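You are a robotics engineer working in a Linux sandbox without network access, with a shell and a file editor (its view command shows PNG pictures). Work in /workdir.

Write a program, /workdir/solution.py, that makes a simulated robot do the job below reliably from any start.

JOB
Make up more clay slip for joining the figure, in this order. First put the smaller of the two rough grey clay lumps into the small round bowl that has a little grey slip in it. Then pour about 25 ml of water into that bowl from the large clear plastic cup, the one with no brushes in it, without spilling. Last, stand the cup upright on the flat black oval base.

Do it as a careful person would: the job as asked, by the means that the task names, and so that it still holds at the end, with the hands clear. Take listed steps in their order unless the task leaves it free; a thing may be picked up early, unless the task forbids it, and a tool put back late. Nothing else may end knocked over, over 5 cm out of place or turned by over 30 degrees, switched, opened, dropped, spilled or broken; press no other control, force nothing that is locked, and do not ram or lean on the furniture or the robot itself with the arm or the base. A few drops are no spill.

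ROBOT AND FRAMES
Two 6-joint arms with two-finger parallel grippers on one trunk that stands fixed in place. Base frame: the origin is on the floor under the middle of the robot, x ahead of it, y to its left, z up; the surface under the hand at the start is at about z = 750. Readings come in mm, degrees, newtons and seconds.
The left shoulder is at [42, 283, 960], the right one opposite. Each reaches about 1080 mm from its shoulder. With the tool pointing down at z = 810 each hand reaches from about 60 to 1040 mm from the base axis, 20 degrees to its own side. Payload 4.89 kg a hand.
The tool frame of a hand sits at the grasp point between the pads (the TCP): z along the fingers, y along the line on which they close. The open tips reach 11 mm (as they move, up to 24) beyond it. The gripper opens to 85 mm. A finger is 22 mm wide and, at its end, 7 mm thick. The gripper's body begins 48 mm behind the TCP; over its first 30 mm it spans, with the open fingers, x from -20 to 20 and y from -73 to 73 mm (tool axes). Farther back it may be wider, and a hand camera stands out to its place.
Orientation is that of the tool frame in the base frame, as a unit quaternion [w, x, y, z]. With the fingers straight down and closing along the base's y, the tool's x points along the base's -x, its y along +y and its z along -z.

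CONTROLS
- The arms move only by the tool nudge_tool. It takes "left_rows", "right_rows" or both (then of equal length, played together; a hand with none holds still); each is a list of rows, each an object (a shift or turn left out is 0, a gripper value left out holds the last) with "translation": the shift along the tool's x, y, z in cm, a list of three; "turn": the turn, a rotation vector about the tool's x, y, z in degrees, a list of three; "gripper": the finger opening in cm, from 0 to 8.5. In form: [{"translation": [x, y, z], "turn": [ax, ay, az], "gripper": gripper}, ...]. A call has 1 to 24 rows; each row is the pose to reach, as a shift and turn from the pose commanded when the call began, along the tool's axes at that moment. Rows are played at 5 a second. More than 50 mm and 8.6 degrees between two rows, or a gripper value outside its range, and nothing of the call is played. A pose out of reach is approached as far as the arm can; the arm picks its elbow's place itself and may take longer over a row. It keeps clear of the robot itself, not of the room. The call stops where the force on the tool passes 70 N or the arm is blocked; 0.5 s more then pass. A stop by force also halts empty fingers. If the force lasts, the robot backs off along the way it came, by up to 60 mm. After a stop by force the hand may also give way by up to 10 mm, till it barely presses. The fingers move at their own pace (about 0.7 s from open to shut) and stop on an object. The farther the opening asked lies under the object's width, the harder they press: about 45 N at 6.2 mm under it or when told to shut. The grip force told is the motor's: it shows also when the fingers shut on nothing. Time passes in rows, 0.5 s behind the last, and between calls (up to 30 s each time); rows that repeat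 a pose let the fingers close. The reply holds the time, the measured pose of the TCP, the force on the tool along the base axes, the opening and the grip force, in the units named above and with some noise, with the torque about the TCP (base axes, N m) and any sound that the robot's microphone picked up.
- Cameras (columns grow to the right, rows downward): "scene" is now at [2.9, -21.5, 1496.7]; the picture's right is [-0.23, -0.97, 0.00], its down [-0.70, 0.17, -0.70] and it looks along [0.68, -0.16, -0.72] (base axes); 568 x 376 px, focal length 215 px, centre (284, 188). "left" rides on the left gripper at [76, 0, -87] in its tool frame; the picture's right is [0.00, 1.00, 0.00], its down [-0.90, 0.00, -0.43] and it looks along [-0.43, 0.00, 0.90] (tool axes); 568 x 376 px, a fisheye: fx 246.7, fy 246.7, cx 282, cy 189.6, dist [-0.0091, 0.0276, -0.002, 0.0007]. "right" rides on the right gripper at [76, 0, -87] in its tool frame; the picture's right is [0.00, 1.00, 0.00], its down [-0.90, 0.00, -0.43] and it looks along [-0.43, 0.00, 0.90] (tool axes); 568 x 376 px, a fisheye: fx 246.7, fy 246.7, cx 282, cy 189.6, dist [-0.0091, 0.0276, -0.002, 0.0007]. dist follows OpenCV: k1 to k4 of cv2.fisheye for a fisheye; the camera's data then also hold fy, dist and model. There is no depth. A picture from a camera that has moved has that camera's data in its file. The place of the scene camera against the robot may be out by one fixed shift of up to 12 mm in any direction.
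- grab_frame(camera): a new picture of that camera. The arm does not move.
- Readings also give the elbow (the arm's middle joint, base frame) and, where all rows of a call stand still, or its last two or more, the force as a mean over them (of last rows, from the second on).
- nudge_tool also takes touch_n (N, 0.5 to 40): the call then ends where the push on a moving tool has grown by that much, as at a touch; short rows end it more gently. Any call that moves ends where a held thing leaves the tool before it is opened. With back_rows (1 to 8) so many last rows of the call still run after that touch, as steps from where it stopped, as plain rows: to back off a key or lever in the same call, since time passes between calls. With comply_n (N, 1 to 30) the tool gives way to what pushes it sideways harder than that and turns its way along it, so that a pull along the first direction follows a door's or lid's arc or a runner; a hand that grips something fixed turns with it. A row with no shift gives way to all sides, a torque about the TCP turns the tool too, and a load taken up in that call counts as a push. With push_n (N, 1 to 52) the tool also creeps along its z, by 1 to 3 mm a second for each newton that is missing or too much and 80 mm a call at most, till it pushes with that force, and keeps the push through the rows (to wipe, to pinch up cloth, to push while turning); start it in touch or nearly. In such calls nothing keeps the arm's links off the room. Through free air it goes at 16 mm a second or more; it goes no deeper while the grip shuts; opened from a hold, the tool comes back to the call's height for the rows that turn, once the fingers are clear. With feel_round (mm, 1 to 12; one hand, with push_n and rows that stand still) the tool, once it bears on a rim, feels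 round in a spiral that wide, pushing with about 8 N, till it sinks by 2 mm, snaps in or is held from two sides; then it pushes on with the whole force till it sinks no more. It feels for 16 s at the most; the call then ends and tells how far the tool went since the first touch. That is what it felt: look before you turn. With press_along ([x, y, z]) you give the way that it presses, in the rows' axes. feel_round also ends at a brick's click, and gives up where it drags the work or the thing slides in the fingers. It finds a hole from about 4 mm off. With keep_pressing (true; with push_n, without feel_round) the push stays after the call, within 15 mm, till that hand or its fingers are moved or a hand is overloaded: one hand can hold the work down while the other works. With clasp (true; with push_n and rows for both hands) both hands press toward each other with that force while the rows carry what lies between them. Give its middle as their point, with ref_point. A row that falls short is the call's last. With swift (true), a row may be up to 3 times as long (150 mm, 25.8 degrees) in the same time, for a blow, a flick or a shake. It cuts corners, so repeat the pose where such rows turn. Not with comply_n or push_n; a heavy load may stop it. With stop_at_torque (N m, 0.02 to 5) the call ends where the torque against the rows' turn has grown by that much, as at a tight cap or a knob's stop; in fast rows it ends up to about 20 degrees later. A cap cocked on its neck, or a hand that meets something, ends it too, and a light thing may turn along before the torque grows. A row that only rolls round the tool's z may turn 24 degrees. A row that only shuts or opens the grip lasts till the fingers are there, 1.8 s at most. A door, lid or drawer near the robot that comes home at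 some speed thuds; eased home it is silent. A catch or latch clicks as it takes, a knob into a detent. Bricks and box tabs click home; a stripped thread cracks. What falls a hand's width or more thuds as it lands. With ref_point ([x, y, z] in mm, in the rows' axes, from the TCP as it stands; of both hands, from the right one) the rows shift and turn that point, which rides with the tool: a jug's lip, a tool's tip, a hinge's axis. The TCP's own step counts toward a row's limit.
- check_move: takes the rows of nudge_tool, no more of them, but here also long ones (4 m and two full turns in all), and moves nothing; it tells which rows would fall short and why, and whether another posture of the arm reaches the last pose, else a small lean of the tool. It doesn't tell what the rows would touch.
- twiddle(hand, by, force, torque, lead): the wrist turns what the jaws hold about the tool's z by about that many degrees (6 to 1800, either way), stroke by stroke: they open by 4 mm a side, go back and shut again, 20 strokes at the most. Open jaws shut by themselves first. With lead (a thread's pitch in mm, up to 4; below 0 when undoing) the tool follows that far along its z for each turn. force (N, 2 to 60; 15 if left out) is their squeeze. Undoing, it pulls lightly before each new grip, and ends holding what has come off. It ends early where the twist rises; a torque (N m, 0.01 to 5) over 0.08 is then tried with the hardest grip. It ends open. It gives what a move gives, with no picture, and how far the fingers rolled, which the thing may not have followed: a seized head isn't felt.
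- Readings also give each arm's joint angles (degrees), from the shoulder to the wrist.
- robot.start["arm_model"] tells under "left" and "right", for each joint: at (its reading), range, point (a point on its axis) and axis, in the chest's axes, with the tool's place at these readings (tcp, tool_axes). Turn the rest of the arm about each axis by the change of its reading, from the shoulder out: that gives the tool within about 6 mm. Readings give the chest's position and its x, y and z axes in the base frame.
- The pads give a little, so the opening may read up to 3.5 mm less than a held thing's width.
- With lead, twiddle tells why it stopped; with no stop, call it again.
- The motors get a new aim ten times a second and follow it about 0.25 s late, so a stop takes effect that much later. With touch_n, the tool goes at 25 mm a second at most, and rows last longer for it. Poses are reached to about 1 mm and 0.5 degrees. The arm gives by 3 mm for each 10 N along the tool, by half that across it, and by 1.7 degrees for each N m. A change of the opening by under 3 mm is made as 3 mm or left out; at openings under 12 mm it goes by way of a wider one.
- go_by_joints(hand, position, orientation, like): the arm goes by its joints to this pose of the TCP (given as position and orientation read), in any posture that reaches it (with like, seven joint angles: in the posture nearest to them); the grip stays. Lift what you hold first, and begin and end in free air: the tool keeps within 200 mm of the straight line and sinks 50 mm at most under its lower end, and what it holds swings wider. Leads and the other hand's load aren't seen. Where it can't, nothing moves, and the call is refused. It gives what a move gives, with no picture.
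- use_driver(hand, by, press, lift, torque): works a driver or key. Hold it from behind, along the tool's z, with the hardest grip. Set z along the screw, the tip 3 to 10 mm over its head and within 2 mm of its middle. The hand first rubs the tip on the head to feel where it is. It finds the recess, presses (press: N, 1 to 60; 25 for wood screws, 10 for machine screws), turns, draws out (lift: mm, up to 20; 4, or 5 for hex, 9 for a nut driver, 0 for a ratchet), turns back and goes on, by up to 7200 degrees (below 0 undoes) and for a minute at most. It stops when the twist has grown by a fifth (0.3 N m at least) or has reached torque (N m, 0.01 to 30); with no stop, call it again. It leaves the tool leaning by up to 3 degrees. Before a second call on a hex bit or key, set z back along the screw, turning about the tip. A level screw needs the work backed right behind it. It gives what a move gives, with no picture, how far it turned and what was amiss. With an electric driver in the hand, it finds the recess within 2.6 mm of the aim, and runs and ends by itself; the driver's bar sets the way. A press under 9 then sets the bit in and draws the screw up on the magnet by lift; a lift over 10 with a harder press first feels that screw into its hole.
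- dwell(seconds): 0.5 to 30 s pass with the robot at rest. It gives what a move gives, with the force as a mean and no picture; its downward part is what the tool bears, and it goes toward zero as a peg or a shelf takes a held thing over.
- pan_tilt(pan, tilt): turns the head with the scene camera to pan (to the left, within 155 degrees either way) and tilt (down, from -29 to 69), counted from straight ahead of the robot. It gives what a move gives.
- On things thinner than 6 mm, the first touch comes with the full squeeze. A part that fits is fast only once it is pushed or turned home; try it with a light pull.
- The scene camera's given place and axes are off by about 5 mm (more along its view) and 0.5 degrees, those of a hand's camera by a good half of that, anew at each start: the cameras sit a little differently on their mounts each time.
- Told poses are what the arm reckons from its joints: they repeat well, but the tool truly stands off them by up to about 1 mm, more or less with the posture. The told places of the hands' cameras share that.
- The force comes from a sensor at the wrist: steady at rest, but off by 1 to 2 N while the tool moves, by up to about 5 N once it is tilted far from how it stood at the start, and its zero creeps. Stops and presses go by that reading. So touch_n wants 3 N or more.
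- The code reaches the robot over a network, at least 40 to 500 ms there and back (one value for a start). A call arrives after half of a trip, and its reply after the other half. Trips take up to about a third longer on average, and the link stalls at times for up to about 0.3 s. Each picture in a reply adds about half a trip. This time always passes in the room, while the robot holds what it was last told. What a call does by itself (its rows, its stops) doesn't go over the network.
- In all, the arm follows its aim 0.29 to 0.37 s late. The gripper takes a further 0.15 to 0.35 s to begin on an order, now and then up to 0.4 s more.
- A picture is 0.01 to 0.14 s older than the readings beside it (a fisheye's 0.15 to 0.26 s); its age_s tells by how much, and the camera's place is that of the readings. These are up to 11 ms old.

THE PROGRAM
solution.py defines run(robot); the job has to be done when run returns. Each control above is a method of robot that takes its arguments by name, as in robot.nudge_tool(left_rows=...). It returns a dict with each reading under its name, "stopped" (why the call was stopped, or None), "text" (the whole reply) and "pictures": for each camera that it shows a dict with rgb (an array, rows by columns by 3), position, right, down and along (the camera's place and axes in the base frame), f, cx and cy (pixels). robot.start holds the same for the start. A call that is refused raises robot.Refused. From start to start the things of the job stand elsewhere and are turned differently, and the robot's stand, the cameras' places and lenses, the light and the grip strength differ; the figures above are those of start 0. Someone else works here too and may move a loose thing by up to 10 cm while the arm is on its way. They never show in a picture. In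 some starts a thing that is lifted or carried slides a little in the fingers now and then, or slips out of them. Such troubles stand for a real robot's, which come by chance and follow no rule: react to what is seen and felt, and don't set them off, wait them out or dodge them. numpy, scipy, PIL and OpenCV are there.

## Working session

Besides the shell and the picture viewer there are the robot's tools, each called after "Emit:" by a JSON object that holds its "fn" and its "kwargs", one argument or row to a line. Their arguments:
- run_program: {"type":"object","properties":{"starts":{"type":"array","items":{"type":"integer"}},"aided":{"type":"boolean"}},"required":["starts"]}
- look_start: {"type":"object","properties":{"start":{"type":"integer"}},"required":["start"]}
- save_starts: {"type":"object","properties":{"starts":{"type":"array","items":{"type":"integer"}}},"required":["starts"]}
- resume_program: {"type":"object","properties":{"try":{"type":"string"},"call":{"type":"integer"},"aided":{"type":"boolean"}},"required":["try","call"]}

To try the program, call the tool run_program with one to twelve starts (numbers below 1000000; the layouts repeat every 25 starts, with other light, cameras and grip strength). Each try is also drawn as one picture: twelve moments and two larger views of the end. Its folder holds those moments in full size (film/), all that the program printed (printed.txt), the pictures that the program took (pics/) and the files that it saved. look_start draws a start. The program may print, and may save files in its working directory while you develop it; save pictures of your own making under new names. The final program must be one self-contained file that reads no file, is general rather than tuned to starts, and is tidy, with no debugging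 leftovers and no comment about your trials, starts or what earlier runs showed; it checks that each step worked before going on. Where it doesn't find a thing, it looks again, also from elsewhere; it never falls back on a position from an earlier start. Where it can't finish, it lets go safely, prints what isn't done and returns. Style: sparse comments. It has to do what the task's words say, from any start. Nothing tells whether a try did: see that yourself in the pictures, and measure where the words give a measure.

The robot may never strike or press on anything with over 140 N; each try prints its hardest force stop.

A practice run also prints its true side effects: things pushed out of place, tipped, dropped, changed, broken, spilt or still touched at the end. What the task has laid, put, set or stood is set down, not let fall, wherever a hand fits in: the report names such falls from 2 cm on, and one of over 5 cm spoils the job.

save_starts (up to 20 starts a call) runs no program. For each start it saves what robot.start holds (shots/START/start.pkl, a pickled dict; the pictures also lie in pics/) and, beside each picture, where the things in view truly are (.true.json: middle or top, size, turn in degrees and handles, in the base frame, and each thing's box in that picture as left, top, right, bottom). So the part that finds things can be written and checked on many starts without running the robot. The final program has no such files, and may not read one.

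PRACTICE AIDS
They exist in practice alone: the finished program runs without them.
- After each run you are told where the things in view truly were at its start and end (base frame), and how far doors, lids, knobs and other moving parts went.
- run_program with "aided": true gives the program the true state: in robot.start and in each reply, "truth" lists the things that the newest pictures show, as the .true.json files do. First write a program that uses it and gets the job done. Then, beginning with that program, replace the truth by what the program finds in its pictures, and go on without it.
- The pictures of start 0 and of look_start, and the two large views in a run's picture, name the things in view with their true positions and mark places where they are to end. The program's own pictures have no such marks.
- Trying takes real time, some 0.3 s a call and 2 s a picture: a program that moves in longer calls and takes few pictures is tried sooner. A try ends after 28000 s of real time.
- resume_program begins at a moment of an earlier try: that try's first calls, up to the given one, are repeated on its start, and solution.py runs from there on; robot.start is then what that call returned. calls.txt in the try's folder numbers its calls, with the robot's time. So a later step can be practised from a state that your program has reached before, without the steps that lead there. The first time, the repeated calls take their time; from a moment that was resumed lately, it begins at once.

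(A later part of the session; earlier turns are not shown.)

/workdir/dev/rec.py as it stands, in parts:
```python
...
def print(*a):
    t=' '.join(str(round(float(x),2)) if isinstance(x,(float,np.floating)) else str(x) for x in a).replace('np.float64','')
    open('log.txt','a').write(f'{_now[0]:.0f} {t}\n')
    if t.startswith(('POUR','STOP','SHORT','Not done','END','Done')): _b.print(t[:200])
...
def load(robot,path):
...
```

```bash
cd /workdir && cat src/50_job.py
```

```text
# ---------------------------------------------------------------- the job

WATER = 25.0
GRIP_PITCH, GRIP_HEIGHT, GRIP_SHORT = 21.0, 57.0, 5.0
GOOD_HOLD = pointing(0, GRIP_PITCH).T @ (-UP * GRIP_HEIGHT) + [0, 0, GRIP_SHORT], pointing(0, GRIP_PITCH).T
SLIDE = 7.0
WAY_OUT = ((0, 0), (22, 0), (45, 22), (45, 90), (45, 150))


class Scout:
    """Looks round with the hand cameras and keeps track of where things are."""

    def __init__(self, rig):
        self.rig, self.room = rig, rig.room
        self.views = [rig.view(camera, picture) for camera, picture in rig.robot.start["pictures"].items()]
        self.pairs = []

    def snap(self, hand):
        view = self.rig.look(hand)
        self.pairs += [match_features(old, view) for old in self.views
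                       if old.mount is view.mount and 50 < norm(old.place - view.place) < 270]
        self.views.append(view)
        return view

    def hover(self, spot, z, azimuth, hands=HANDS):
        """Brings a hand's camera over this spot, or as near as it gets. Returns the hand."""
        rig, r = self.rig, downward(azimuth)
        hands = sorted(hands, key=lambda h: norm(rig.arms[h].base - spot))
        for back, hand in itertools.product((0, 50, 100, 160, 230), hands):
            p = at_height(spot + back * unit(rig.arms[hand].base - spot), z) - r @ CAMERA
            if rig.margins(hand, p[None], r[None], False)[0] > 25:
                rig.travel(hand, p, r, False)
                return hand
        return None

    def take_in(self, views):
        """Brings the cameras' mounts, the walls and the map up to date. Returns the new clouds."""
        for hand in HANDS:
            mount = self.rig.mounts[hand]
            calibrate(mount, [pair for pair in self.pairs if pair[0].mount is mount])
        self.room.walls = find_walls(np.vstack([triangulate(pair) for pair in self.pairs]))
        clouds = clouds_from(views)
        self.room.add(self.plate, clouds)
        return clouds

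    def survey(self):
        rig = self.rig
        for hand in HANDS:
            p, r = rig.pose(hand)
            rig.travel(hand, at_height(p + [-80, 0, 0], max(p[2], TABLE + 300)), r)
            self.snap(hand)
        self.plate = find_turntable(self.views)
        for pan in (0, -45, 45, -80, 80):
            if self.plate is None:
                rig.state = rig.robot.pan_tilt(pan=pan, tilt=42)
                self.views.append(rig.look("scene"))
                self.plate = find_turntable(self.views[-1:])
        if self.plate is None:
            raise Halt("the turntable with the clay was not found")
        self.outward, first = unit(at_height(self.plate, 0)), len(self.views)
        stations = [(10, -40), (30, -170), (110, -290), (160, -150), (170, -10), (300, -70), (290, -210)]
        for side in (1, -1):
            across = side * np.cross(UP, self.outward)
            hands = [min(HANDS, key=lambda h: norm(rig.arms[h].base - self.plate - 160 * across))]
            for i, (aside, ahead) in enumerate(stations):
                hand = self.hover(self.plate + aside * across + ahead * self.outward, TABLE + 380,
                                  bearing(self.outward) + (35 if i % 2 else -35), hands)
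                if hand:
                    self.snap(hand)
        self.clouds = self.take_in(self.views[first:])
        self.plate = next(p for p in (find_turntable(self.views), self.plate) if p is not None)
        self.bare = find_bare_wood(self.views[first:], self.clouds, self.plate)

    def look_round(self, spot, hands=HANDS):
        """Four pictures from above this spot."""
        hands = [min(hands, key=lambda h: norm(self.rig.arms[h].base - spot))]
        azimuth = bearing(spot - self.rig.arms[hands[0]].base)
        ahead, aside = heading(azimuth), heading(azimuth + 90)
        views = [self.snap(hands[0]) for a, b in ((-105, -55), (-105, 55), (-10, 55), (-10, -55))
                 if self.hover(spot + a * ahead + b * aside, TABLE + 350, azimuth - 0.3 * b, hands)]
        self.clouds = self.take_in(views)
        return views

    def seek(self, name, finder, near=None):
        """Finds a thing in the pictures so far or near where it was, else from other places."""
        middle = self.plate - 120 * self.outward
        found = finder(self.views, middle, 560) if near is None else finder(self.look_round(near), near, 160)
        for turn in range(0, 360, 60):
            if found is None:
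                spot = middle + 280 * heading(turn) if near is None else near + 110 * heading(turn)
                found = finder(self.look_round(spot), spot, 220)
        if found is None:
            raise Halt(f"the {name} was not found")
        return found


class Job:
    def __init__(self, robot):
        self.rig = Rig(robot)
        self.room, self.scout = self.rig.room, Scout(self.rig)
        self.hand = None
        self.full, self.poured, self.extra = None, 0.0, 0.0

    def get_bearings(self):
        scout = self.scout
        scout.survey()
        self.lump = self.smaller_lump()
        self.bowl = scout.seek("slip bowl", find_bowl)
        self.cup = scout.seek("clear cup", find_cup)
        self.base = scout.seek("oval base", find_base)
        self.room.mark(self.bowl, BOWL_RING + 12, TABLE)

    # ------------------------------------------------------------ the lump

    def smaller_lump(self):
        scout = self.scout

        def plate(points):
            return np.where(norm((points - scout.plate)[..., :2]) < PLATE_RADIUS + 5, PLATE_TOP, np.inf)

        for _ in range(3):
            lumps = [lump for lump in find_lumps(scout.clouds, scout.plate, 170, plate) if lump.area > 1100]
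            if len(lumps) == 2 and lumps[1].area < 0.8 * lumps[0].area:
                self.room.mark(lumps[1].middle, 40, PLATE_TOP)
                return lumps[1]
            scout.look_round(scout.plate)
        raise Halt("the two clay lumps were not found")

    def find_lump_again(self, near):
        """The lump is the knob of its size that the map did not have."""
        heights = self.room.heights
        for shift in (0, 0, -90, 90):
            self.scout.look_round(near + shift * self.scout.outward)
            self.room.heights, self.room.field = heights, None
            lumps = find_lumps(self.scout.clouds, near, 190, self.room.ground)
            lumps = [lump for lump in lumps if 0.5 < lump.area / self.lump.area < 1.5]
            if lumps:
                return min(lumps, key=lambda lump: abs(lump.area - self.lump.area))
        raise Halt("the small lump was not found again")

    def best_top_down(self, hand, p, azimuths, width, cost):
        """The axes among these that leave most room at p and above it, with their rating."""
        R = np.array([downward(a) for a in azimuths])
        margins = np.min([self.rig.margins(hand, np.array([p + UP * dz]), r[None], False, hand_balls(width))
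                          for dz in (0, 30, 70) for r in R], 1).reshape(3, -1).min(0)
        rating = np.minimum(margins, 12) - cost
        return rating.max(), R[rating.argmax()]

    def take_lump(self, lump):
        """Picks the lump up. Returns the hand, or None if it has not got it."""
        rig = self.rig
        p = at_height(lump.middle, max(lump.top + 3, self.room.ground(lump.middle[None])[0] + 28))
        skews = np.array([0, -12, 12, -25, 25] * 2)
        options = []
        for hand in HANDS:
            natural = bearing(p - rig.arms[hand].base)
            azimuths = lump.narrow + np.repeat([90, -90], 5) + skews
            cost = 0.1 * np.abs(skews) + 1 - np.cos(np.radians(azimuths - natural))
            take, r = self.best_top_down(hand, p, azimuths, 68, cost)
            put = self.release_pose(hand, r)[0]
            options.append((min(take, put) - norm(self.bowl - rig.arms[hand].base) / 500, hand, r))
        rating, hand, r = max(options, key=lambda option: option[0])
        print("lump", lump, [(round(o[0], 1), o[1], bearing(-o[2][:, 0])) for o in options])  # dbg
        if rating < -12:
            raise Halt("no room to take the lump and put it into the bowl")
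        rig.travel(hand, p + UP * 70, r, False)
        rig.grip(hand, 70)
        shift = shift_since(self.scout.views, rig.look(hand), at_height(p, lump.top - 12), 36)
        if shift is None or norm(shift) > 6:
            return None
        rig.slide(hand, p + UP * 30, r)
        if not rig.slide(hand, p, r, touch_n=5):
            for width in (55, 50, 45, 40, 35, 30):
                rig.grip(hand, width)
                print("grip", width, rig.width(hand), rig.squeeze(hand))  # dbg
                if rig.squeeze(hand) > 1.8:
                    rig.load[hand] = np.array([[x, 0, 15, 19] for x in (-12, 12)], float)
                    rig.slide(hand, p + UP * 30, r, step=6)
                    return hand
        self.drop_back(hand)
        return None

    def drop_back(self, hand):
        self.rig.load[hand] = np.zeros((0, 4))
        self.rig.grip(hand, 62)
        self.rig.slide(hand, self.rig.pose(hand)[0] + UP * 70)

    def release_pose(self, hand, r):
        """Rating, place and axes of the hand with its fingertips a little way inside the bowl."""
        p = at_height(self.bowl, BOWL_TOP + 7)
        turns = np.arange(-180, 180, 15)
        rating, r = self.best_top_down(hand, p, bearing(-r[:, 0]) + turns, 50, np.abs(turns) / 60)
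        return rating, p, r

    def carry_lump(self, hand):
        """Carries the lump low to the bowl and lets it go there. False if it was lost on the way."""
        rig = self.rig
        for _ in range(4):
            p0, r0 = rig.pose(hand)
            _, p, r = self.release_pose(hand, r0)
            for z in PLATE_TOP + np.array([60, 80, 110, 170]):
                P, R = path_through([(p0, r0), (at_height(p0, z), r0), (at_height(p, z), r)], 12, 5)
                if rig.margins(hand, P, R, False)[2:].min() > 6:
                    break
            stopped = rig.move(hand, P[1:], R[1:])
            print("carried", stopped, rig.width(hand), rig.squeeze(hand))  # dbg
            if not rig.holding(hand):
                return False
            if stopped:
                continue
            view = rig.look(hand)
            seen = find_bowl([view], self.bowl, 130)
            if seen is None:
                rig.slide(hand, at_height(p, z + 90) - 50 * r[:, 0], r)
                view = rig.look(hand)
                seen = find_bowl([view], self.bowl, 150)
            print("bowl", self.bowl, seen)  # dbg
            if seen is None:
                seen = self.scout.seek("slip bowl", find_bowl, self.bowl)
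            moved, self.bowl = norm((seen - self.bowl)[:2]), seen
            if moved < 6 and norm((rig.pose(hand)[0] - p)[:2]) < 5:
                break
            self.room.mark(self.bowl, BOWL_RING + 4, TABLE)
        p = at_height(self.bowl, p[2])
        rig.slide(hand, p + UP * 32, r)
        rig.slide(hand, p, r, touch_n=4)
        if not rig.holding(hand):
            return False
        slack = rig.width(hand) + rig.squeeze(hand) / 0.6 + 2
        print("release", rig.pose(hand)[0], rig.width(hand), rig.squeeze(hand), slack)  # dbg
        rig.grip(hand, slack)
        rig.load[hand] = np.zeros((0, 4))
        rig.slide(hand, rig.pose(hand)[0] + UP * 8, step=4)
        rig.grip(hand, slack + 4)
        rig.slide(hand, rig.pose(hand)[0] + UP * 60, step=6)
        return True

    def lump_in_bowl(self, hand):
        rig = self.rig
        rig.grip(hand, OPEN)
        self.scout.hover(self.bowl - 20 * self.scout.outward, TABLE + 260, bearing(self.scout.outward), [hand])
        view = rig.look(hand)
        seen = find_bowl([view], self.bowl, 130)
        self.bowl = self.scout.seek("slip bowl", find_bowl, self.bowl) if seen is None else seen
        rough = roughness(view, at_height(self.bowl, BOWL_FLOOR + 24), 20)
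        print("in bowl", self.bowl, rough)  # dbg
        return rough > 0.025

    def put_lump_in_bowl(self):
        lump = self.lump
        for _ in range(6):
            hand, near = self.take_lump(lump), lump.middle
            if hand:
                if not self.carry_lump(hand):
                    self.drop_back(hand)
                if self.lump_in_bowl(hand):
                    self.room.mark(self.bowl, BOWL_RING + 3, BOWL_TOP)
                    return
                near = (near + self.bowl) / 2
            lump = self.find_lump_again(near)
        raise Halt("the lump could not be brought into the bowl")
```

```bash
cd /workdir && cat src/55_cupjob.py
```

```text
    # ------------------------------------------------------------ holding the cup

    def set_hold(self, foot, axes):
        """Notes how the cup sits in the hand, given its pose in the tool's axes. Returns its balls."""
        self.hold, balls = (foot, axes), cup_balls()
        return np.c_[foot + balls[:, :3] @ axes.T, balls[:, 3]]

    def upright(self, foot, azimuth):
        """The hand's pose that holds the cup upright with its foot here."""
        r = pointing(azimuth, GRIP_PITCH)
        r = spin(np.degrees(np.cross(r @ self.hold[1][:, 2], UP))) @ r
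        return foot - r @ self.hold[0], r

    def least_margin(self, hand, poses, tool=None):
        return self.rig.margins(hand, *map(np.array, zip(*poses)), True, tool).min()

    @staticmethod
    def way_out(p, r):
        """The poses by which the open hand leaves the cup."""
        return [(p - back * r[:, 2] + up * UP, r) for back, up in WAY_OUT]

    def plan_grasp(self, foot, shunned):
        """The hand and azimuth with most room to take the cup, pour from it and stand it."""
        loaded, options = np.vstack([hand_balls(74), self.set_hold(*GOOD_HOLD)]), []
        for hand in HANDS:
            later = self.plan_stand(hand, self.base, loaded)[0]
            if not self.enough_water():
                later = min(later, self.plan_pour(hand, loaded)[0])
            natural = bearing(foot - self.rig.arms[hand].base)
            for azimuth in natural + np.arange(-120, 121, 3):
                p, r = self.upright(foot, azimuth)
                poses = self.way_out(p, r) + [(p + up * UP, r) for up in (50, 100, 150)]
                room = min(self.least_margin(hand, poses, hand_balls(OPEN)), 30) - abs(azimuth - natural) / 40
                room -= sum(8 * max(0, 1 - norm(heading(azimuth) - heading(a)) / 0.25) for a in shunned)
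                options.append((room + min(later - 5, 0), hand, azimuth))
        rating, hand, azimuth = max(options)
        print("grasp", round(rating, 1), hand, round(azimuth), np.round(max(o for o in options if o[1] != hand)[::2]))  # dbg
        if rating < -6:
            raise Halt("no room to take the cup and pour from it")
        return hand, azimuth

    def reach_cup(self, hand, foot, azimuth):
        """Brings the open fingers round the cup. Returns its foot, or None if they did not get there."""
        rig = self.rig
        if rig.width(hand) < OPEN - 1:
            rig.grip(hand, OPEN)
        rig.travel(hand, *self.way_out(*self.upright(foot, azimuth))[-1], True)
        for leg in (3, 2, 1, 0):
            poses = self.way_out(*self.upright(foot, azimuth))
            touched = rig.slide(hand, *poses[leg], **({"touch_n": 4} if leg < 3 else {}))
            view = rig.look(hand).unmasked()
            seen, axes, share = fit_cup(view, foot, spin(UP * azimuth), 3.0, standing=True)
            print("reach", leg, bool(touched), seen - foot, round(share, 2))  # dbg
            if touched or share < 0.6 or norm(seen - foot) > (3.5, 3.5, 6, 10)[leg]:
                for pose in poses[leg + 1:]:
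                    rig.slide(hand, *pose, step=8)
                return None
            foot = at_height(seen, foot[2])
        self.rings = rings_as_seen(view, foot, axes)
        return foot

    def squeeze_cup(self, hand, foot):
        """Closes on the thin cup firmly enough to hold it, and no more."""
        width = 2 * cup_radius(self.rig.pose(hand)[0][2] - foot[2]) - 1.9
        for _ in range(5):
            self.rig.grip(hand, width)
            force = self.rig.squeeze(hand)
            print("squeeze", width, self.rig.width(hand), force)  # dbg
            if force > 3.3:
                return True
            self.rig.grip(hand, OPEN)
            width -= min((5 - force) / 2.8, 1.6)
        return False

    def lift_cup(self, hand, foot, azimuth):
        """Grips the cup and lifts it a little. False if it has not come along."""
        rig = self.rig
        if not self.squeeze_cup(hand, foot):
            return False
        p, r = rig.pose(hand)
        rig.load[hand] = self.set_hold((foot - p) @ r, r.T @ spin(UP * azimuth))
        self.hand, self.seat = hand, self.hold
        rig.slide(hand, p + UP * 20, r, step=4)
        if rig.holding(hand):
            self.watch_cup()
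            if not self.has_slid() or self.enough_water():
                rig.slide(hand, p + UP * 150, r)
                return True
        rig.slide(hand, p, r, step=3, touch_n=3.5)
        return False

    def take_cup(self, look=True):
        shunned = []
        for _ in range(7):
            near = self.cup
            if look:
                self.cup = self.scout.seek("clear cup", find_cup, near)
            for spot in (near, self.cup):
                self.room.mark(spot, CUP_RING + 10, TABLE)
            if norm((self.cup - near)[:2]) > 8:
                shunned = []
            foot = at_height(self.cup, BASE_TOP if norm((self.cup - self.base)[:2]) < BASE_RADIUS else TABLE)
            hand, azimuth = self.plan_grasp(foot, shunned)
            foot = self.reach_cup(hand, foot, azimuth)
            look = foot is None
            if foot is None:
                shunned.append(azimuth)
            elif self.lift_cup(hand, foot, azimuth):
                return
            else:
                self.open_on_cup(hand)
        raise Halt("the cup could not be taken")

    def open_on_cup(self, hand):
        rig = self.rig
        p, r = rig.pose(hand)
        self.cup = p + r @ self.hold[0] + CUP_HEIGHT * UP
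        rig.grip(hand, OPEN)
        rig.load[hand], self.hand = np.zeros((0, 4)), None
        P, R = path_through(self.way_out(p, r), 8)
        rig.move(hand, P[1:], R[1:])

    def watch_cup(self, tipped=False):
        """Looks how the cup sits in the fingers now. Returns the picture."""
        rig, hand = self.rig, self.hand
        if not rig.holding(hand):
            raise Dropped("the cup slipped out of the fingers")
        view, (p, r), fits = rig.look(hand), rig.pose(hand), []
        whole = view.unmasked()
        for spread in (2.0, 4.0, 7.0):
            rough = fit_cup(whole, p + r @ self.hold[0], r @ self.hold[1], spread, self.rings)
            fits.append(fit_cup(whole, *rough[:2], 1.0, self.rings))
            if fits[-1][2] > (0.75 if tipped else 0.87):
                break
        foot, axes, share = max(fits, key=lambda fit: fit[2])
        hold = (foot - p) @ r, r.T @ axes
        r0 = pointing(0, GRIP_PITCH) @ r.T  # dbg
        print("  watch", len(fits), round(share, 2), (r0 @ (foot - p)).round(1), (r0 @ axes[:, 2] * 57.3).round(1)[:2], rig.width(hand), rig.squeeze(hand))  # dbg
        # Seen tipped, the rings are too unclear for more than telling a slide.
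        if share > 0.7 and (not tipped or hold_change(hold, self.seat) > SLIDE):
            rig.load[hand] = self.set_hold(*hold)
        return view

    def has_slid(self):
        return hold_change(self.hold, self.seat) > SLIDE

    def carry_cup(self, p, r):
        self.rig.travel(self.hand, p, r, step=25, turn=6)

    def look_past_cup(self, name, finder, near):
        """Finds a thing near where it was, with the cup held to one side of it."""
        rig, hand = self.rig, self.hand
        here, axes = rig.pose(hand)
        for height in (70, 130, 200):
            eye = TABLE + height + 160 - near[2]
            poses = [self.upright(at_height(near, TABLE + height) - heading(a) * (0.61 * eye - 59)
                                  + heading(a + side) * 1.12 * eye, a)
                     for a in bearing(axes[:, 2]) + np.arange(-120, 121, 20) for side in (-90, 90)]
            poses = [pose for pose in poses if self.least_margin(hand, [pose]) > 20]
            poses.sort(key=lambda pose: norm(pose[0] - here) + 100 * norm(pose[1][:, 2] - axes[:, 2]))
            for pose in poses[:1] + poses[len(poses) // 2:][:1]:
                self.carry_cup(*pose)
                found = finder([self.watch_cup()], near, 130)
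                print("past", name, near, found)  # dbg
                if found is not None:
                    return found
        raise Halt(f"the {name} was not found again")

    # ------------------------------------------------------------ pouring

    def pouring_pose(self, plan, tilt):
        """The cup tipped sideways. Its lip is past the bowl's middle, as water runs back along the wall."""
        azimuth, side, lift = plan
        way, (p, r) = heading(azimuth + side), self.upright(np.zeros(3), azimuth)
        tipped = spin(np.cross(UP, way) * tilt)
        ahead = np.interp(tilt, [0, 55, 64, 74], [-45, 26, 26, 18])
        above = np.interp(tilt, [0, 25, 45, 58, 70, 80], [145, 115, 62, 24, 14, 10]) + lift
        lip = at_height(self.bowl + way * ahead, BOWL_TOP + above)
        return lip + tipped @ (p - way * CUP_RING - UP * CUP_HEIGHT), tipped @ r

    def reading_pose(self, plan, tilt=20):
        """The cup tipped forward, so that the camera looks in on the water."""
        p, r = self.pouring_pose(plan, 0)
        return p + 25 * UP - 20 * heading(plan[0]), spin(heading(plan[0] + 90) * tilt) @ r

    def plan_pour(self, hand, tool=None):
        natural, options = bearing(self.bowl - self.rig.arms[hand].base), []
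        for turn, side in itertools.product(range(-80, 81, 5), (-90, -80, -70, -60, 60, 70, 80, 90)):
            for lift in range(28, -1, -4):
                plan = natural + turn, side, lift
                poses = [self.reading_pose(plan)] + [self.pouring_pose(plan, t) for t in (0, 25, 45, 58, 66, 74)]
                room = self.least_margin(hand, poses, tool)
                options.append((min(room, 4) - (90 - abs(side)) / 12 - lift / 4 - abs(turn) / 60 + 6, plan))
                if room < 4:
                    break
        return max(options)

    def measure_water(self, plan):
        """Millilitres in the cup, or None if it has slid and they cannot be read."""
        rig, readings = self.rig, []
        for tilt in (20, 14, 8, 17, 11):
            rig.slide(self.hand, *self.reading_pose(plan, tilt), settle=5)
            view, (p, r) = self.watch_cup(), rig.pose(self.hand)
            volume, clear = read_water(view, p + r @ self.hold[0], r @ self.hold[1])
            print("water", tilt, round(volume, 1), round(clear, 2))  # dbg
            if clear > 0.2:
                readings.append(volume)
            if self.has_slid() or len(readings) >= 2 and np.diff(np.sort(readings)).min() < 1.5:
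                break
        if not readings and not self.has_slid():
            raise Halt("the water in the cup could not be seen")
        return np.median(readings) if readings else None

    def tip(self, plan, start, end, step):
        tilts = np.linspace(start, end, int(abs(end - start) / step) + 2)[1:]
        return self.rig.move(self.hand, *zip(*[self.pouring_pose(plan, t) for t in tilts]))

    def pour_to(self, plan, tilt):
        """Tips the cup this far and back. False if the bowl or the cup had moved and nothing was poured."""
        rig, hand = self.rig, self.hand
        rig.slide(hand, *self.pouring_pose(plan, 0))
        now, ready = 0, True
        for stop in (tilt - 38, tilt - 12):
            ready = not self.tip(plan, now, stop, 3)
            now, seen = stop, find_bowl([self.watch_cup(tipped=True)], self.bowl, 30)
            print("bowl", stop, self.bowl, seen)  # dbg
            ready = ready and not self.has_slid() and seen is not None and norm((seen - self.bowl)[:2]) < 7
            if not ready:
                break
            self.bowl = seen
        if ready and not self.tip(plan, now, tilt - 6, 1.0) and not self.tip(plan, tilt - 6, tilt, 0.26):
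            now = tilt
            rig.wait(3.5)
            rig.look(hand)  # dbg
        self.tip(plan, now, 0, 3)
        return ready

    def enough_water(self):
        return self.poured > WATER - 2.5

    def go_to_bowl(self):
        rating, plan = self.plan_pour(self.hand)
        print("pour plan", rating, plan)  # dbg
        if rating < -10:
            raise Halt("no room to pour")
        self.carry_cup(*self.pouring_pose(plan, 0))
        return plan

    def pour_water(self):
        """Pours in stages, and learns from each how far the cup has to be tipped."""
        plan, tilt = None, None
        for _ in range(24):
            if self.has_slid():
                self.put_cup_aside()
                self.take_cup(look=False)
                plan, tilt = None, None
            plan = plan or self.go_to_bowl()
            left, before = self.measure_water(plan), self.poured
            if self.full is not None and left is not None:
                self.poured = self.full - left
                print("POUR full", round(self.full, 1), "poured", round(self.poured, 1), "tilt", tilt, "extra", tilt and round(tilt - tilt_holding(left), 1))  # dbg
            if self.enough_water():
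                return
            if self.has_slid():
                continue
            self.full = self.full or left
            if tilt is not None:
                self.extra = tilt - tilt_holding(left) if self.poured > before + 2 else self.extra + 0.8
            tilt = tilt_holding(self.full - (WATER if self.poured > 3 else 0.6 * WATER)) + self.extra
            if not self.pour_to(plan, tilt):
                plan, tilt = None, None
                if not self.has_slid():
                    self.room.mark(self.bowl, BOWL_RING + 5, TABLE)
                    self.bowl = self.look_past_cup("slip bowl", find_bowl, self.bowl)
                    self.room.mark(self.bowl, BOWL_RING + 3, BOWL_TOP)
        raise Halt(f"only {self.poured:.0f} ml of water were poured")

    # ------------------------------------------------------------ standing the cup

    def plan_stand(self, hand, foot, tool=None):
        natural, options = bearing(foot - self.rig.arms[hand].base), []
        for turn in range(-140, 141, 7):
            p, r = self.upright(foot, natural + turn)
            room = min(self.least_margin(hand, self.way_out(p, r), hand_balls(OPEN)),
                       self.least_margin(hand, [(p + up * UP, r) for up in (35, 120)], tool), 25)
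            options.append((room - abs(turn) / 40, natural + turn))
        return max(options)

    def set_cup_down(self, foot):
        rig, hand = self.rig, self.hand
        rating, azimuth = self.plan_stand(hand, foot)
        print("stand", foot, rating, azimuth)  # dbg
        if rating < -3:
            raise Halt("no room to stand the cup")
        self.carry_cup(*self.upright(foot + 45 * UP, azimuth))
        self.watch_cup()
        rig.slide(hand, *self.upright(foot + 14 * UP, azimuth), step=6)
        self.watch_cup()
        touched = rig.slide(hand, *self.upright(foot - 14 * UP, azimuth), step=1.5, touch_n=3.5)
        p, r = rig.pose(hand)
        print("down", bool(touched), p + r @ self.hold[0] - foot, rig.state[hand + "_contact_force"], rig.squeeze(hand))  # dbg
        self.open_on_cup(hand)

    def put_cup_aside(self):
        """Stands the cup on the nearest bare wood where the hand has room."""
        here = self.rig.pose(self.hand)[0]
        spots = sorted((spot for spot in self.scout.bare if norm(spot - self.base) > 190),
                       key=lambda spot: norm(spot - here))
        if not spots:
            raise Halt("no bare spot to put the cup down")
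        self.set_cup_down(max(spots[:24:2], key=lambda spot: min(self.plan_stand(self.hand, spot)[0], 15)))

    def stand_cup(self):
        """Stands the cup on the base and looks whether it is there."""
        scout = self.scout
        self.base = self.look_past_cup("oval base", find_base, self.base)
        self.set_cup_down(self.base)
        views = scout.look_round(self.cup)
        cup, base = find_cup(views, self.cup, 150), find_base(views, self.cup, 40, least=0.35)
        print("END", self.base, cup, base)  # dbg
        self.cup = scout.seek("clear cup", find_cup, self.cup) if cup is None else cup
        if base is None:
            base = find_base(views, self.base, 160)
        self.base = self.base if base is None else base
        return norm((self.cup - self.base)[:2]) < 12 and self.cup[2] > BASE_TOP + CUP_HEIGHT - 4.5

    def use_cup(self):
        for _ in range(4):
            try:
                self.take_cup()
                if not self.enough_water():
                    save(self, "c")  # dbg
                    self.pour_water()
                    save(self, "d")  # dbg
                if self.stand_cup():
                    return
            except Dropped:
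                self.open_on_cup(self.hand)
        raise Halt("the cup does not stay on the base")

    def let_go(self):
        """Sets down whatever a hand still holds."""
        rig = self.rig
        if self.hand:
            self.put_cup_aside()
        for hand in HANDS:
            if len(rig.load[hand]):
                rig.travel(hand, at_height(self.lump.middle, PLATE_TOP + 70), rig.pose(hand)[1])
                rig.slide(hand, rig.pose(hand)[0] - 50 * UP, step=4, touch_n=3.5)
                self.drop_back(hand)


def run(robot):
    robot = Rec(robot)  # dbg
    job = Job(robot)
    undone = ["the small lump into the bowl", "25 ml of water into the bowl", "the cup onto the base"]
    try:
        job.get_bearings()
        save(job, "a")  # dbg
        job.put_lump_in_bowl()
        save(job, "b")  # dbg
        undone.pop(0)
        job.use_cup()
        print(f"Done: the lump and {job.poured:.0f} ml of water are in the bowl, the cup is on the base.")
    except (Halt, robot.Refused) as trouble:
        if job.enough_water():
            undone.pop(0)
        print(f"Not done: {'; '.join(undone)} ({trouble}).")
        print(__import__("traceback").format_exc())  # dbg
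        try:
            job.let_go()
        except (Halt, robot.Refused) as trouble:
            print(f"Not done: setting down what the hand holds ({trouble}).")
```

```bash
cd /workdir && cat dev/rec.py dev/e8.py dev/off.py dev/build.sh dev/pk.py dev/crop.py dev/mont.py
```

```text
import pickle as _pk, time as _time
np.set_printoptions(precision=2,suppress=True,linewidth=160)
import builtins as _b
_now=[0]
def print(*a):
    t=' '.join(str(round(float(x),2)) if isinstance(x,(float,np.floating)) else str(x) for x in a).replace('np.float64','')
    open('log.txt','a').write(f'{_now[0]:.0f} {t}\n')
    if t.startswith(('POUR','STOP','SHORT','Not done','END','Done')): _b.print(t[:200])
class Rec:
    def __init__(s,r):
        s._r=r; s.start=r.start; s.Refused=r.Refused; s.last=r.start; s.n=0; s.calls=0
        _pk.dump(dict(r.start),open('start.pkl','wb'))
    def __getattr__(s,name):
        f=getattr(s._r,name)
        def g(**k):
            s.calls+=1; o=f(**k)
            if name=='grab_frame':
                s.n+=1
                import sys
                fr=sys._getframe(2); tag=fr.f_code.co_name+'-'+fr.f_back.f_code.co_name
                _pk.dump(dict(camera=k['camera'],pic=o['pictures'][k['camera']],state={a:b for a,b in s.last.items() if a not in('pictures','arm_model')},truth=o.get('truth')),open(f'v{s.n:03d}_{k["camera"][0]}_{tag}.pkl'.replace('<','').replace('>',''),'wb'))
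            elif name!='check_move':
                s.last=o; _now[0]=o['time']
                if o.get('stopped') and 'as much as was asked' not in o['stopped']: print('STOP',o['time'],o['stopped'])
            return o
        return g

def save(j,name):
    d={k:v for k,v in j.__dict__.items() if k not in('rig','room','scout','lump')}
    sc={k:getattr(j.scout,k) for k in('plate','outward','bare')}
    _pk.dump(dict(job=d,scout=sc,mounts=j.rig.mounts,load=j.rig.load,room={k:getattr(j.room,k) for k in('walls','heights','corner')},calls=j.rig.robot.calls,arms={h:a.__dict__ for h,a in j.rig.arms.items()},state={a:b for a,b in j.rig.state.items() if a!='pictures'}),open(f'ck_{name}.pkl','wb'))
    print('checkpoint',name,j.rig.robot.calls)
def load(robot,path):
    d=_pk.load(open(path,'rb'))
    j=Job.__new__(Job); j.__dict__.update(d['job'])
    rig=Rig.__new__(Rig); rig.robot=robot; rig.state=d['state']; rig.room=Room(); rig.room.__dict__.update(d['room']); rig.room.field=None
    rig.arms={}
    for h in HANDS: rig.arms[h]=Arm.__new__(Arm); rig.arms[h].__dict__.update(d['arms'][h])
    rig.mounts=d['mounts']; rig.load=d['load']
    sc=Scout.__new__(Scout); sc.rig=rig; sc.room=rig.room; sc.views=[]; sc.pairs=[]; sc.__dict__.update(d['scout'])
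    j.rig,j.room,j.scout=rig,rig.room,sc
    if robot is not None:
        rig.wait(0.5); walls=rig.room.walls
        globals()['find_walls']=lambda p:walls; globals()['calibrate']=lambda *a:None
    return j
def run(robot):
    import os
    j=load(Rec(robot),'/workdir/runs/'+{0:'023_start0',5:'029_start5',6:'029_start6',2:'029_start2'}[ST]+'/ck_b.pkl'); rig=j.rig; h='right'
    foot=at_height(j.cup,TABLE); j.room.mark(foot,60,TABLE)
    r=downward(10); y=r[:,1]
    r=spin(np.cross(UP,y)*-7.8)@r
    wall=lambda hh: foot-y*(29.1+0.137*hh)+UP*hh
    p=wall(DEPTH)
    rig.travel(h,p-r[:,2]*90,r,False); rig.grip(h,26)
    rig.slide(h,p-r[:,2]*45,r)
    t=rig.slide(h,p,r,touch_n=4)
    if t: print('END touch',rig.pose(h)[0]-p)
    rig.grip(h,0)
    hold=[(foot-p)@r,r.T@spin(UP*10)]
    def watch(tag):
        v=rig.look(h).unmasked(); q,a=rig.pose(h)
        fits=[fit_cup(v,*fit_cup(v,q+a@hold[0],a@hold[1],s)[:2],1.0) for s in (2,5)]
        f,ax,sh=max(fits,key=lambda t:t[2]); hold[:]=(f-q)@a,a.T@ax
        print('END',tag,round(sh,2),(hold[0]+hold[1][:,2]*95).round(1),(hold[1][:,2]*57.3).round(1)[:2],rig.width(h),rig.squeeze(h),np.round(read_water(v,f,ax),2))
    watch('grip')
    rig.slide(h,p+UP*20,r,step=4); watch('20')
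    rig.slide(h,p+UP*150,r); watch('150')
    q=p+[-380,100,150]
    rig.slide(h,q,r,step=20); watch('carried')
    rig.slide(h,q,spin(y*20)@r); watch('fwd')
    rig.slide(h,q,spin(y*-20)@r); watch('back')
    rig.slide(h,q,spin(np.cross(UP,y)*45)@r); watch('tip')
    rig.slide(h,q,r); watch('up')
    rig.slide(h,q+[0,-150,0],r); watch('side')
    rig.slide(h,q+[0,0,-110],r); watch('low')
    rig.slide(h,q+[0,0,-160],r,step=2,touch_n=4); print('END',rig.pose(h)[0]-p)
    rig.grip(h,26); rig.slide(h,rig.pose(h)[0]-r[:,2]*90,r); rig.look(h)
ST=5; DEPTH=86
import sys; sys.path.insert(0,'/workdir/dev')
from core import *; import pickle,glob,time,os
from mont import mont
np.set_printoptions(precision=2,suppress=True,linewidth=170)
class Fake: pass
def job(run):
    f=Fake(); f.start=pickle.load(open(f'/workdir/runs/{run}/start.pkl','rb')); return Job(f)
def recs(run,pat='*'):
    return [dict(pickle.load(open(p,'rb')),name=os.path.basename(p)[:-4]) for p in sorted(glob.glob(f'/workdir/runs/{run}/v[0-9]*.pkl')) if __import__('fnmatch').fnmatch(os.path.basename(p)[:-4],pat)]
def view(j,r):
    j.rig.state=r["state"]; return j.rig.view(r['camera'],r['pic'])
def surveyed(run,n=16):
    j=job(run); j.truth={}
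    j.plate=find_turntable([v[0] for v in j.views.values()])
    for r in recs(run,'*add_view*')[:n]:
        v=view(j,r); h=r['camera']
        j.pairs[h]+=[match_features(o,v) for o in j.views[h] if 50<norm(o.place-v.place)<270]
        j.views[h].append(v)
        for t in r['truth'] or []: j.truth.setdefault(t['name'],np.array(t['centre']))
    return j
def hmap(j):
    H=j.room.heights
    im=cv2.applyColorMap(np.clip((H-TABLE)*1.5,0,255).astype(np.uint8),cv2.COLORMAP_TURBO)
    return im[::-1,::-1]
def rebuilt(run):
    j=job(run); sc=j.scout
    R=recs(run,'*snap*'); n=sum('survey' in r['name'] for r in R)+3
    for r in R:
        v=view(j,r); sc.pairs+=[match_features(o,v) for o in sc.views if o.mount is v.mount and 50<norm(o.place-v.place)<270]; sc.views.append(v)
    sc.plate=find_turntable(sc.views); sc.outward=unit(at_height(sc.plate,0)); sc.take_in(sc.views[5:n]); sc.take_in(sc.views[-4:])
    j.bowl=find_bowl(sc.views[:n],sc.plate,500); j.cup=find_cup(sc.views,sc.plate,500); j.base=find_base(sc.views,sc.plate,650)
    j.room.mark(j.bowl,BOWL_RING+12,TABLE); j.room.mark(j.bowl,BOWL_RING+3,BOWL_TOP); j.room.mark(j.cup,CUP_RING+10,TABLE)
    return j
def why(j,hand,poses,tool,flipped=True):
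    P,R=map(np.array,zip(*poses)); arm=j.rig.arms[hand]; Q=arm.solve(P,R,flipped); c,r=arm.balls(Q,tool)
    g=j.room.clearance(c)-r; g[:,:7]=999; i,k=np.unravel_index(g.argmin(),g.shape)
    return f'room {g.min():.0f} pose{i} ball{k-39} at {c[i,k].round()} own {arm.own_gap(c,r).min():.0f} slack {arm.slack(Q).min():.0f}'
def ck(path):
    g={}; exec(open('/workdir/dev/core.py').read()+open('/workdir/dev/rec.py').read(),g); g['print']=print
    return g['load'](None,'/workdir/runs/'+path+'.pkl')
#!/bin/bash
cd /workdir; cat src/*.py > dev/core.py; cat dev/core.py "$@" > solution.py; python3 -m py_compile solution.py
import sys,pickle,glob,cv2,numpy as np
# usage: pk.py cols scale pkl...
cols=int(sys.argv[1]); sc=float(sys.argv[2]); ims=[]
for f in sys.argv[3:]:
    r=pickle.load(open(f,'rb')); im=np.asarray(r['pic']['rgb'])[...,::-1].copy()
    im=cv2.resize(im,None,fx=sc,fy=sc,interpolation=cv2.INTER_CUBIC if sc>1 else cv2.INTER_AREA)
    cv2.putText(im,f.split('/')[-1][:22],(4,14),0,0.45,(0,255,255),1); ims.append(im)
while len(ims)%cols: ims.append(ims[0]*0)
cv2.imwrite('/workdir/view/a.png',np.vstack([np.hstack(ims[i:i+cols]) for i in range(0,len(ims),cols)]))
import sys,pickle,cv2,numpy as np
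# usage: crop.py cols scale x0 y0 x1 y1 pkl...
cols=int(sys.argv[1]); sc=float(sys.argv[2]); x0,y0,x1,y1=map(int,sys.argv[3:7]); ims=[]
for f in sys.argv[7:]:
    r=pickle.load(open(f,'rb')); im=np.asarray(r['pic']['rgb'])[y0:y1,x0:x1,::-1].copy()
    im=cv2.resize(im,None,fx=sc,fy=sc,interpolation=cv2.INTER_CUBIC)
    cv2.putText(im,f.split('/')[-2]+' '+f.split('/')[-1][:12],(4,14),0,0.45,(0,255,255),1); ims.append(im)
while len(ims)%cols: ims.append(ims[0]*0)
cv2.imwrite('/workdir/view/a.png',np.vstack([np.hstack(ims[i:i+cols]) for i in range(0,len(ims),cols)]))
import sys,glob,pickle,cv2,numpy as np
def load(f):
    return pickle.load(open(f,'rb'))['pic']['rgb'][:,:,::-1].copy() if f.endswith('pkl') else cv2.imread(f)
def mont(ims,cols,out='/workdir/view/a.png',sc=1):
    ims=[cv2.resize(i,None,fx=sc,fy=sc,interpolation=cv2.INTER_CUBIC if sc>1 else cv2.INTER_AREA) for i in ims]
    h=max(i.shape[0] for i in ims); w=max(i.shape[1] for i in ims)
    ims=[cv2.copyMakeBorder(i if i.ndim==3 else cv2.cvtColor(i,cv2.COLOR_GRAY2BGR),0,h-i.shape[0],0,w-i.shape[1],0) for i in ims]
    while len(ims)%cols: ims.append(ims[0]*0)
    cv2.imwrite(out,np.vstack([np.hstack(ims[i:i+cols]) for i in range(0,len(ims),cols)]))
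if __name__=='__main__':
    mont([load(f) for f in sys.argv[3:]],int(sys.argv[1]),sc=float(sys.argv[2]))
```

```bash
cd /workdir && ls runs/031_start0 runs/030_start2 runs/032_start5 && cat runs/031_start0/log.txt runs/030_start2/log.txt runs/032_start5/log.txt && python3 dev/pk.py 3 0.8 runs/031_start0/v0*.pkl
```

```text
runs/030_start2:
calls.txt
film
film.png
log.txt
pics
printed.txt
solution.py
start.pkl
v001_r_run-module.pkl
v002_r_run-module.pkl
v003_r_run-module.pkl
v004_r_run-module.pkl
v005_r_run-module.pkl
v006_r_run-module.pkl
v007_r_run-module.pkl
v008_r_run-module.pkl
v009_r_run-module.pkl
v010_r_run-module.pkl

runs/031_start0:
calls.txt
film
film.png
log.txt
pics
printed.txt
solution.py
start.pkl
v001_r_watch-run.pkl
v002_r_watch-run.pkl
v003_r_watch-run.pkl
v004_r_watch-run.pkl
v005_r_watch-run.pkl
v006_r_watch-run.pkl
v007_r_watch-run.pkl
v008_r_watch-run.pkl
v009_r_watch-run.pkl
v010_r_watch-run.pkl
v011_r_run-module.pkl

runs/032_start5:
calls.txt
film
film.png
log.txt
pics
printed.txt
solution.py
start.pkl
v001_r_watch-run.pkl
v002_r_watch-run.pkl
v003_r_watch-run.pkl
v004_r_watch-run.pkl
v005_r_watch-run.pkl
v006_r_watch-run.pkl
v007_r_watch-run.pkl
v008_r_watch-run.pkl
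v009_r_watch-run.pkl
v010_r_watch-run.pkl
v011_r_run-module.pkl
128 END grip 0.75 [ 0.6 42.1 -4.3] [0.8 7.3] 5.5 43.6 [89.6   0.42]
131 END 20 0.75 [ 0.2 41.4 -4. ] [0.8 6.9] 5.5 43.2 [87.6   0.47]
134 END 150 0.76 [ 0.9 41.3 -4.6] [0.9 7.9] 5.5 43.3 [90.28  0.43]
140 END carried 0.78 [ 0.7 41.2 -5.9] [1.7 7.5] 5.5 43.0 [82.95  0.25]
143 END fwd 0.79 [ 0.4 41.9 -4.4] [1.  7.9] 5.5 43.1 [87.65  0.22]
148 END back 0.77 [ 0.6 42.2 -3.7] [0.7 7.3] 5.5 43.3 [91.16  0.51]
153 END tip 0.79 [ 0.3 41.7 -5.2] [0.  6.9] 5.5 43.2 [92.86  0.16]
158 END up 0.79 [ 0.5 41.2 -5.7] [1.9 7.7] 5.5 43.8 [82.96  0.27]
162 END side 0.73 [ 0.3 41.8 -5.1] [1.2 7.7] 5.5 43.3 [87.59  0.41]
167 END low 0.8 [ 0.7 41.6 -4.9] [1.1 8. ] 5.5 43.3 [88.29  0.47]
173 END [-379.37   99.86    0.3 ]
107 END [ 778.59 -145.67  750.  ]
107 END [-0.02  0.13 -0.99] [-0.02  0.13 -0.99]
117 END None
119 END 6.0 41.5 [-1.1, 0.3, 2.9]
121 END 6.0 42.1 [-0.2, -0.3, -0.9]
123 STOP 123.1 stopped in row 6 (right hand): the held thing left the tool; the commanded pose is now the measured one
127 END 0.0 34.7
131 END 0.0 34.4
143 END [-300.73   99.95   -9.7 ]
120 END grip 0.79 [ 2.3 41.5 -3.8] [-0.3  6.5] 6.1 41.7 [93.67  0.38]
122 END 20 0.76 [ 2.  41.3 -4.2] [0.2 6.7] 6.1 41.8 [91.63  0.42]
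126 END 150 0.75 [ 2.1 41.3 -4.2] [0.3 7.1] 6.1 41.5 [90.96  0.43]
131 END carried 0.78 [ 2.  41.3 -3.8] [-0.1  7. ] 6.1 41.1 [94.34  0.33]
134 END fwd 0.79 [ 2.1 41.1 -4. ] [0.6 7.2] 6.1 41.4 [87.83  0.33]
138 END back 0.76 [ 1.4 40.6 -6.6] [0.8 7.5] 5.2 40.7 [91.91  0.53]
142 END tip 0.82 [ 1.5 40.9 -7.3] [1.3 7.6] 5.2 40.5 [86.03  0.41]
147 END up 0.79 [ 1.4 41.  -6.1] [1. 7.] 5.2 41.5 [87.63  0.54]
151 END side 0.73 [ 1.3 41.  -6.2] [1.1 7.2] 5.2 40.9 [88.27  0.47]
155 END low 0.79 [ 1.5 40.9 -6.5] [1.3 7.7] 5.2 40.7 [86.92  0.52]
160 END [-379.81   99.77    7.5 ]
```

View /workdir/start0/pics/000_scene.png

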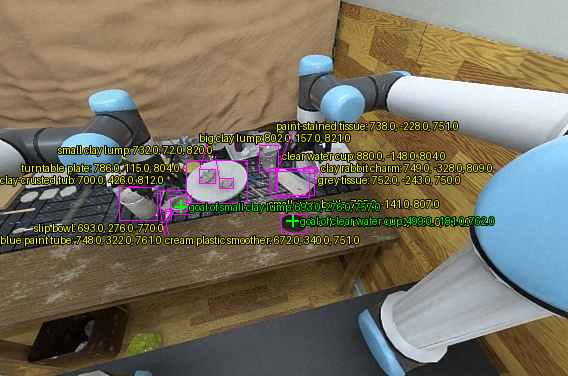

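View /workdir/view/a.png

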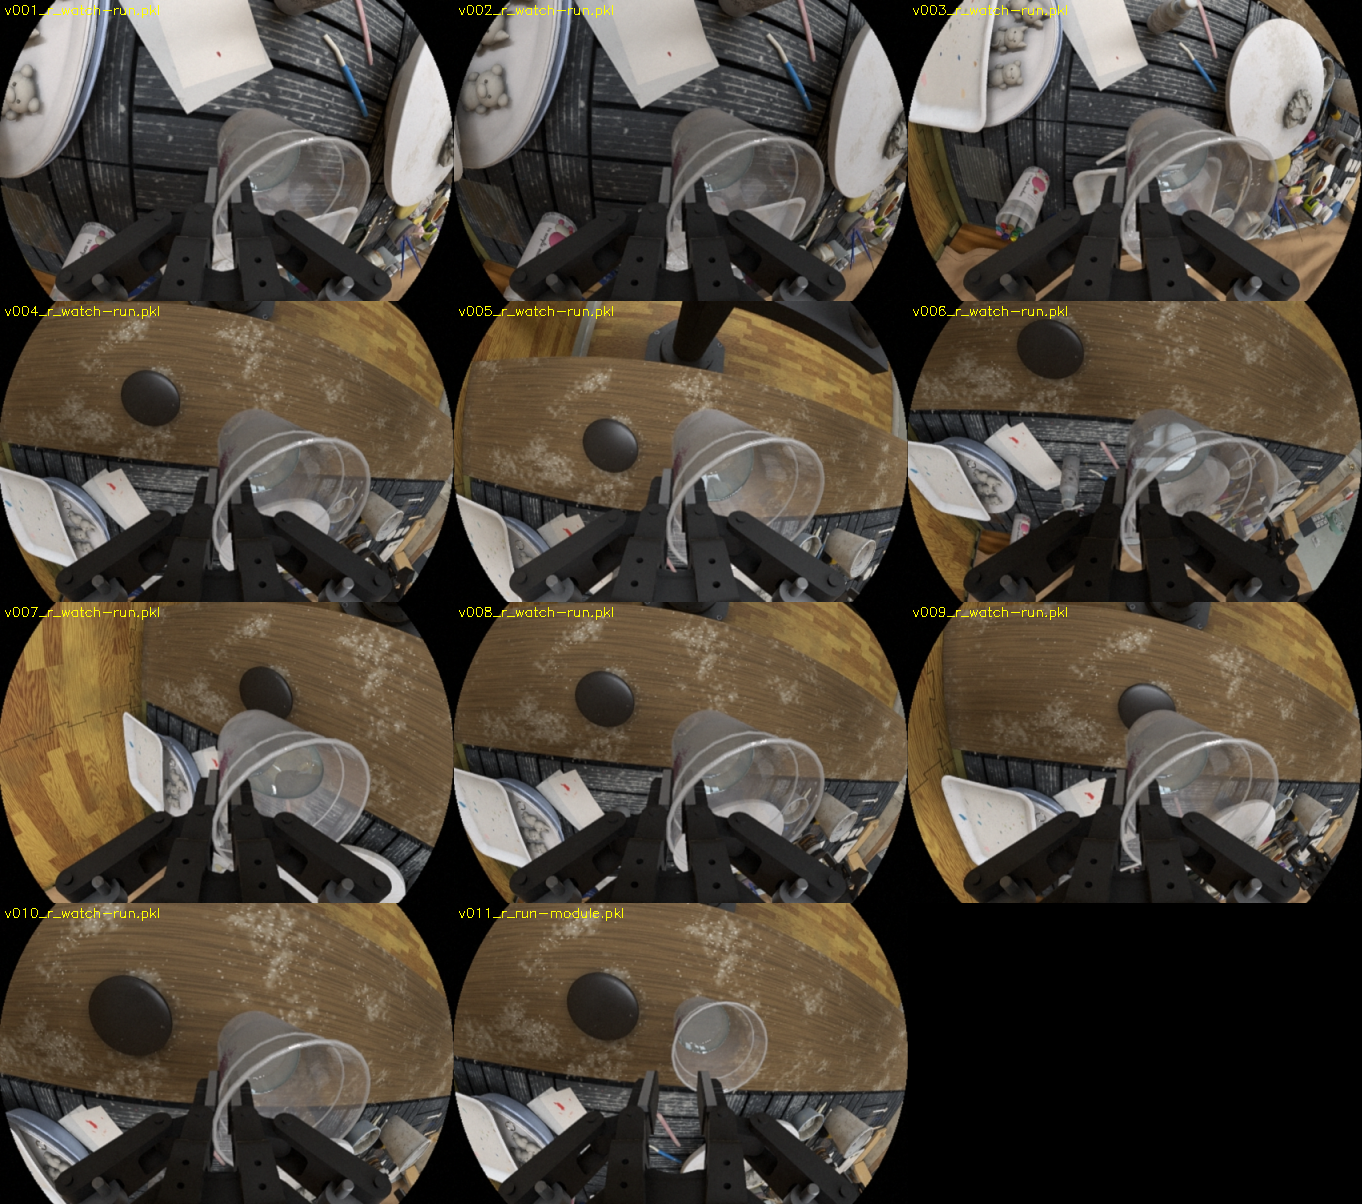

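```bash
cd /workdir && python3 dev/crop.py 2 3 260 125 480 320 runs/031_start0/v006* runs/031_start0/v007* runs/032_start5/v006* runs/032_start5/v007* && python3 -c "
import pickle;s=pickle.load(open('runs/031_start0/start.pkl','rb'));s=pickle.load(open('shots/0/start.pkl','rb'));print(s['arm_model']['right']['range'])"
```

```text
[[-170.0, 170.0], [-95.0, 112.0], [0.0, 0.0], [2.0, 164.0], [-66.0, 273.0], [-170.0, 170.0], [-175.0, 175.0]]
```

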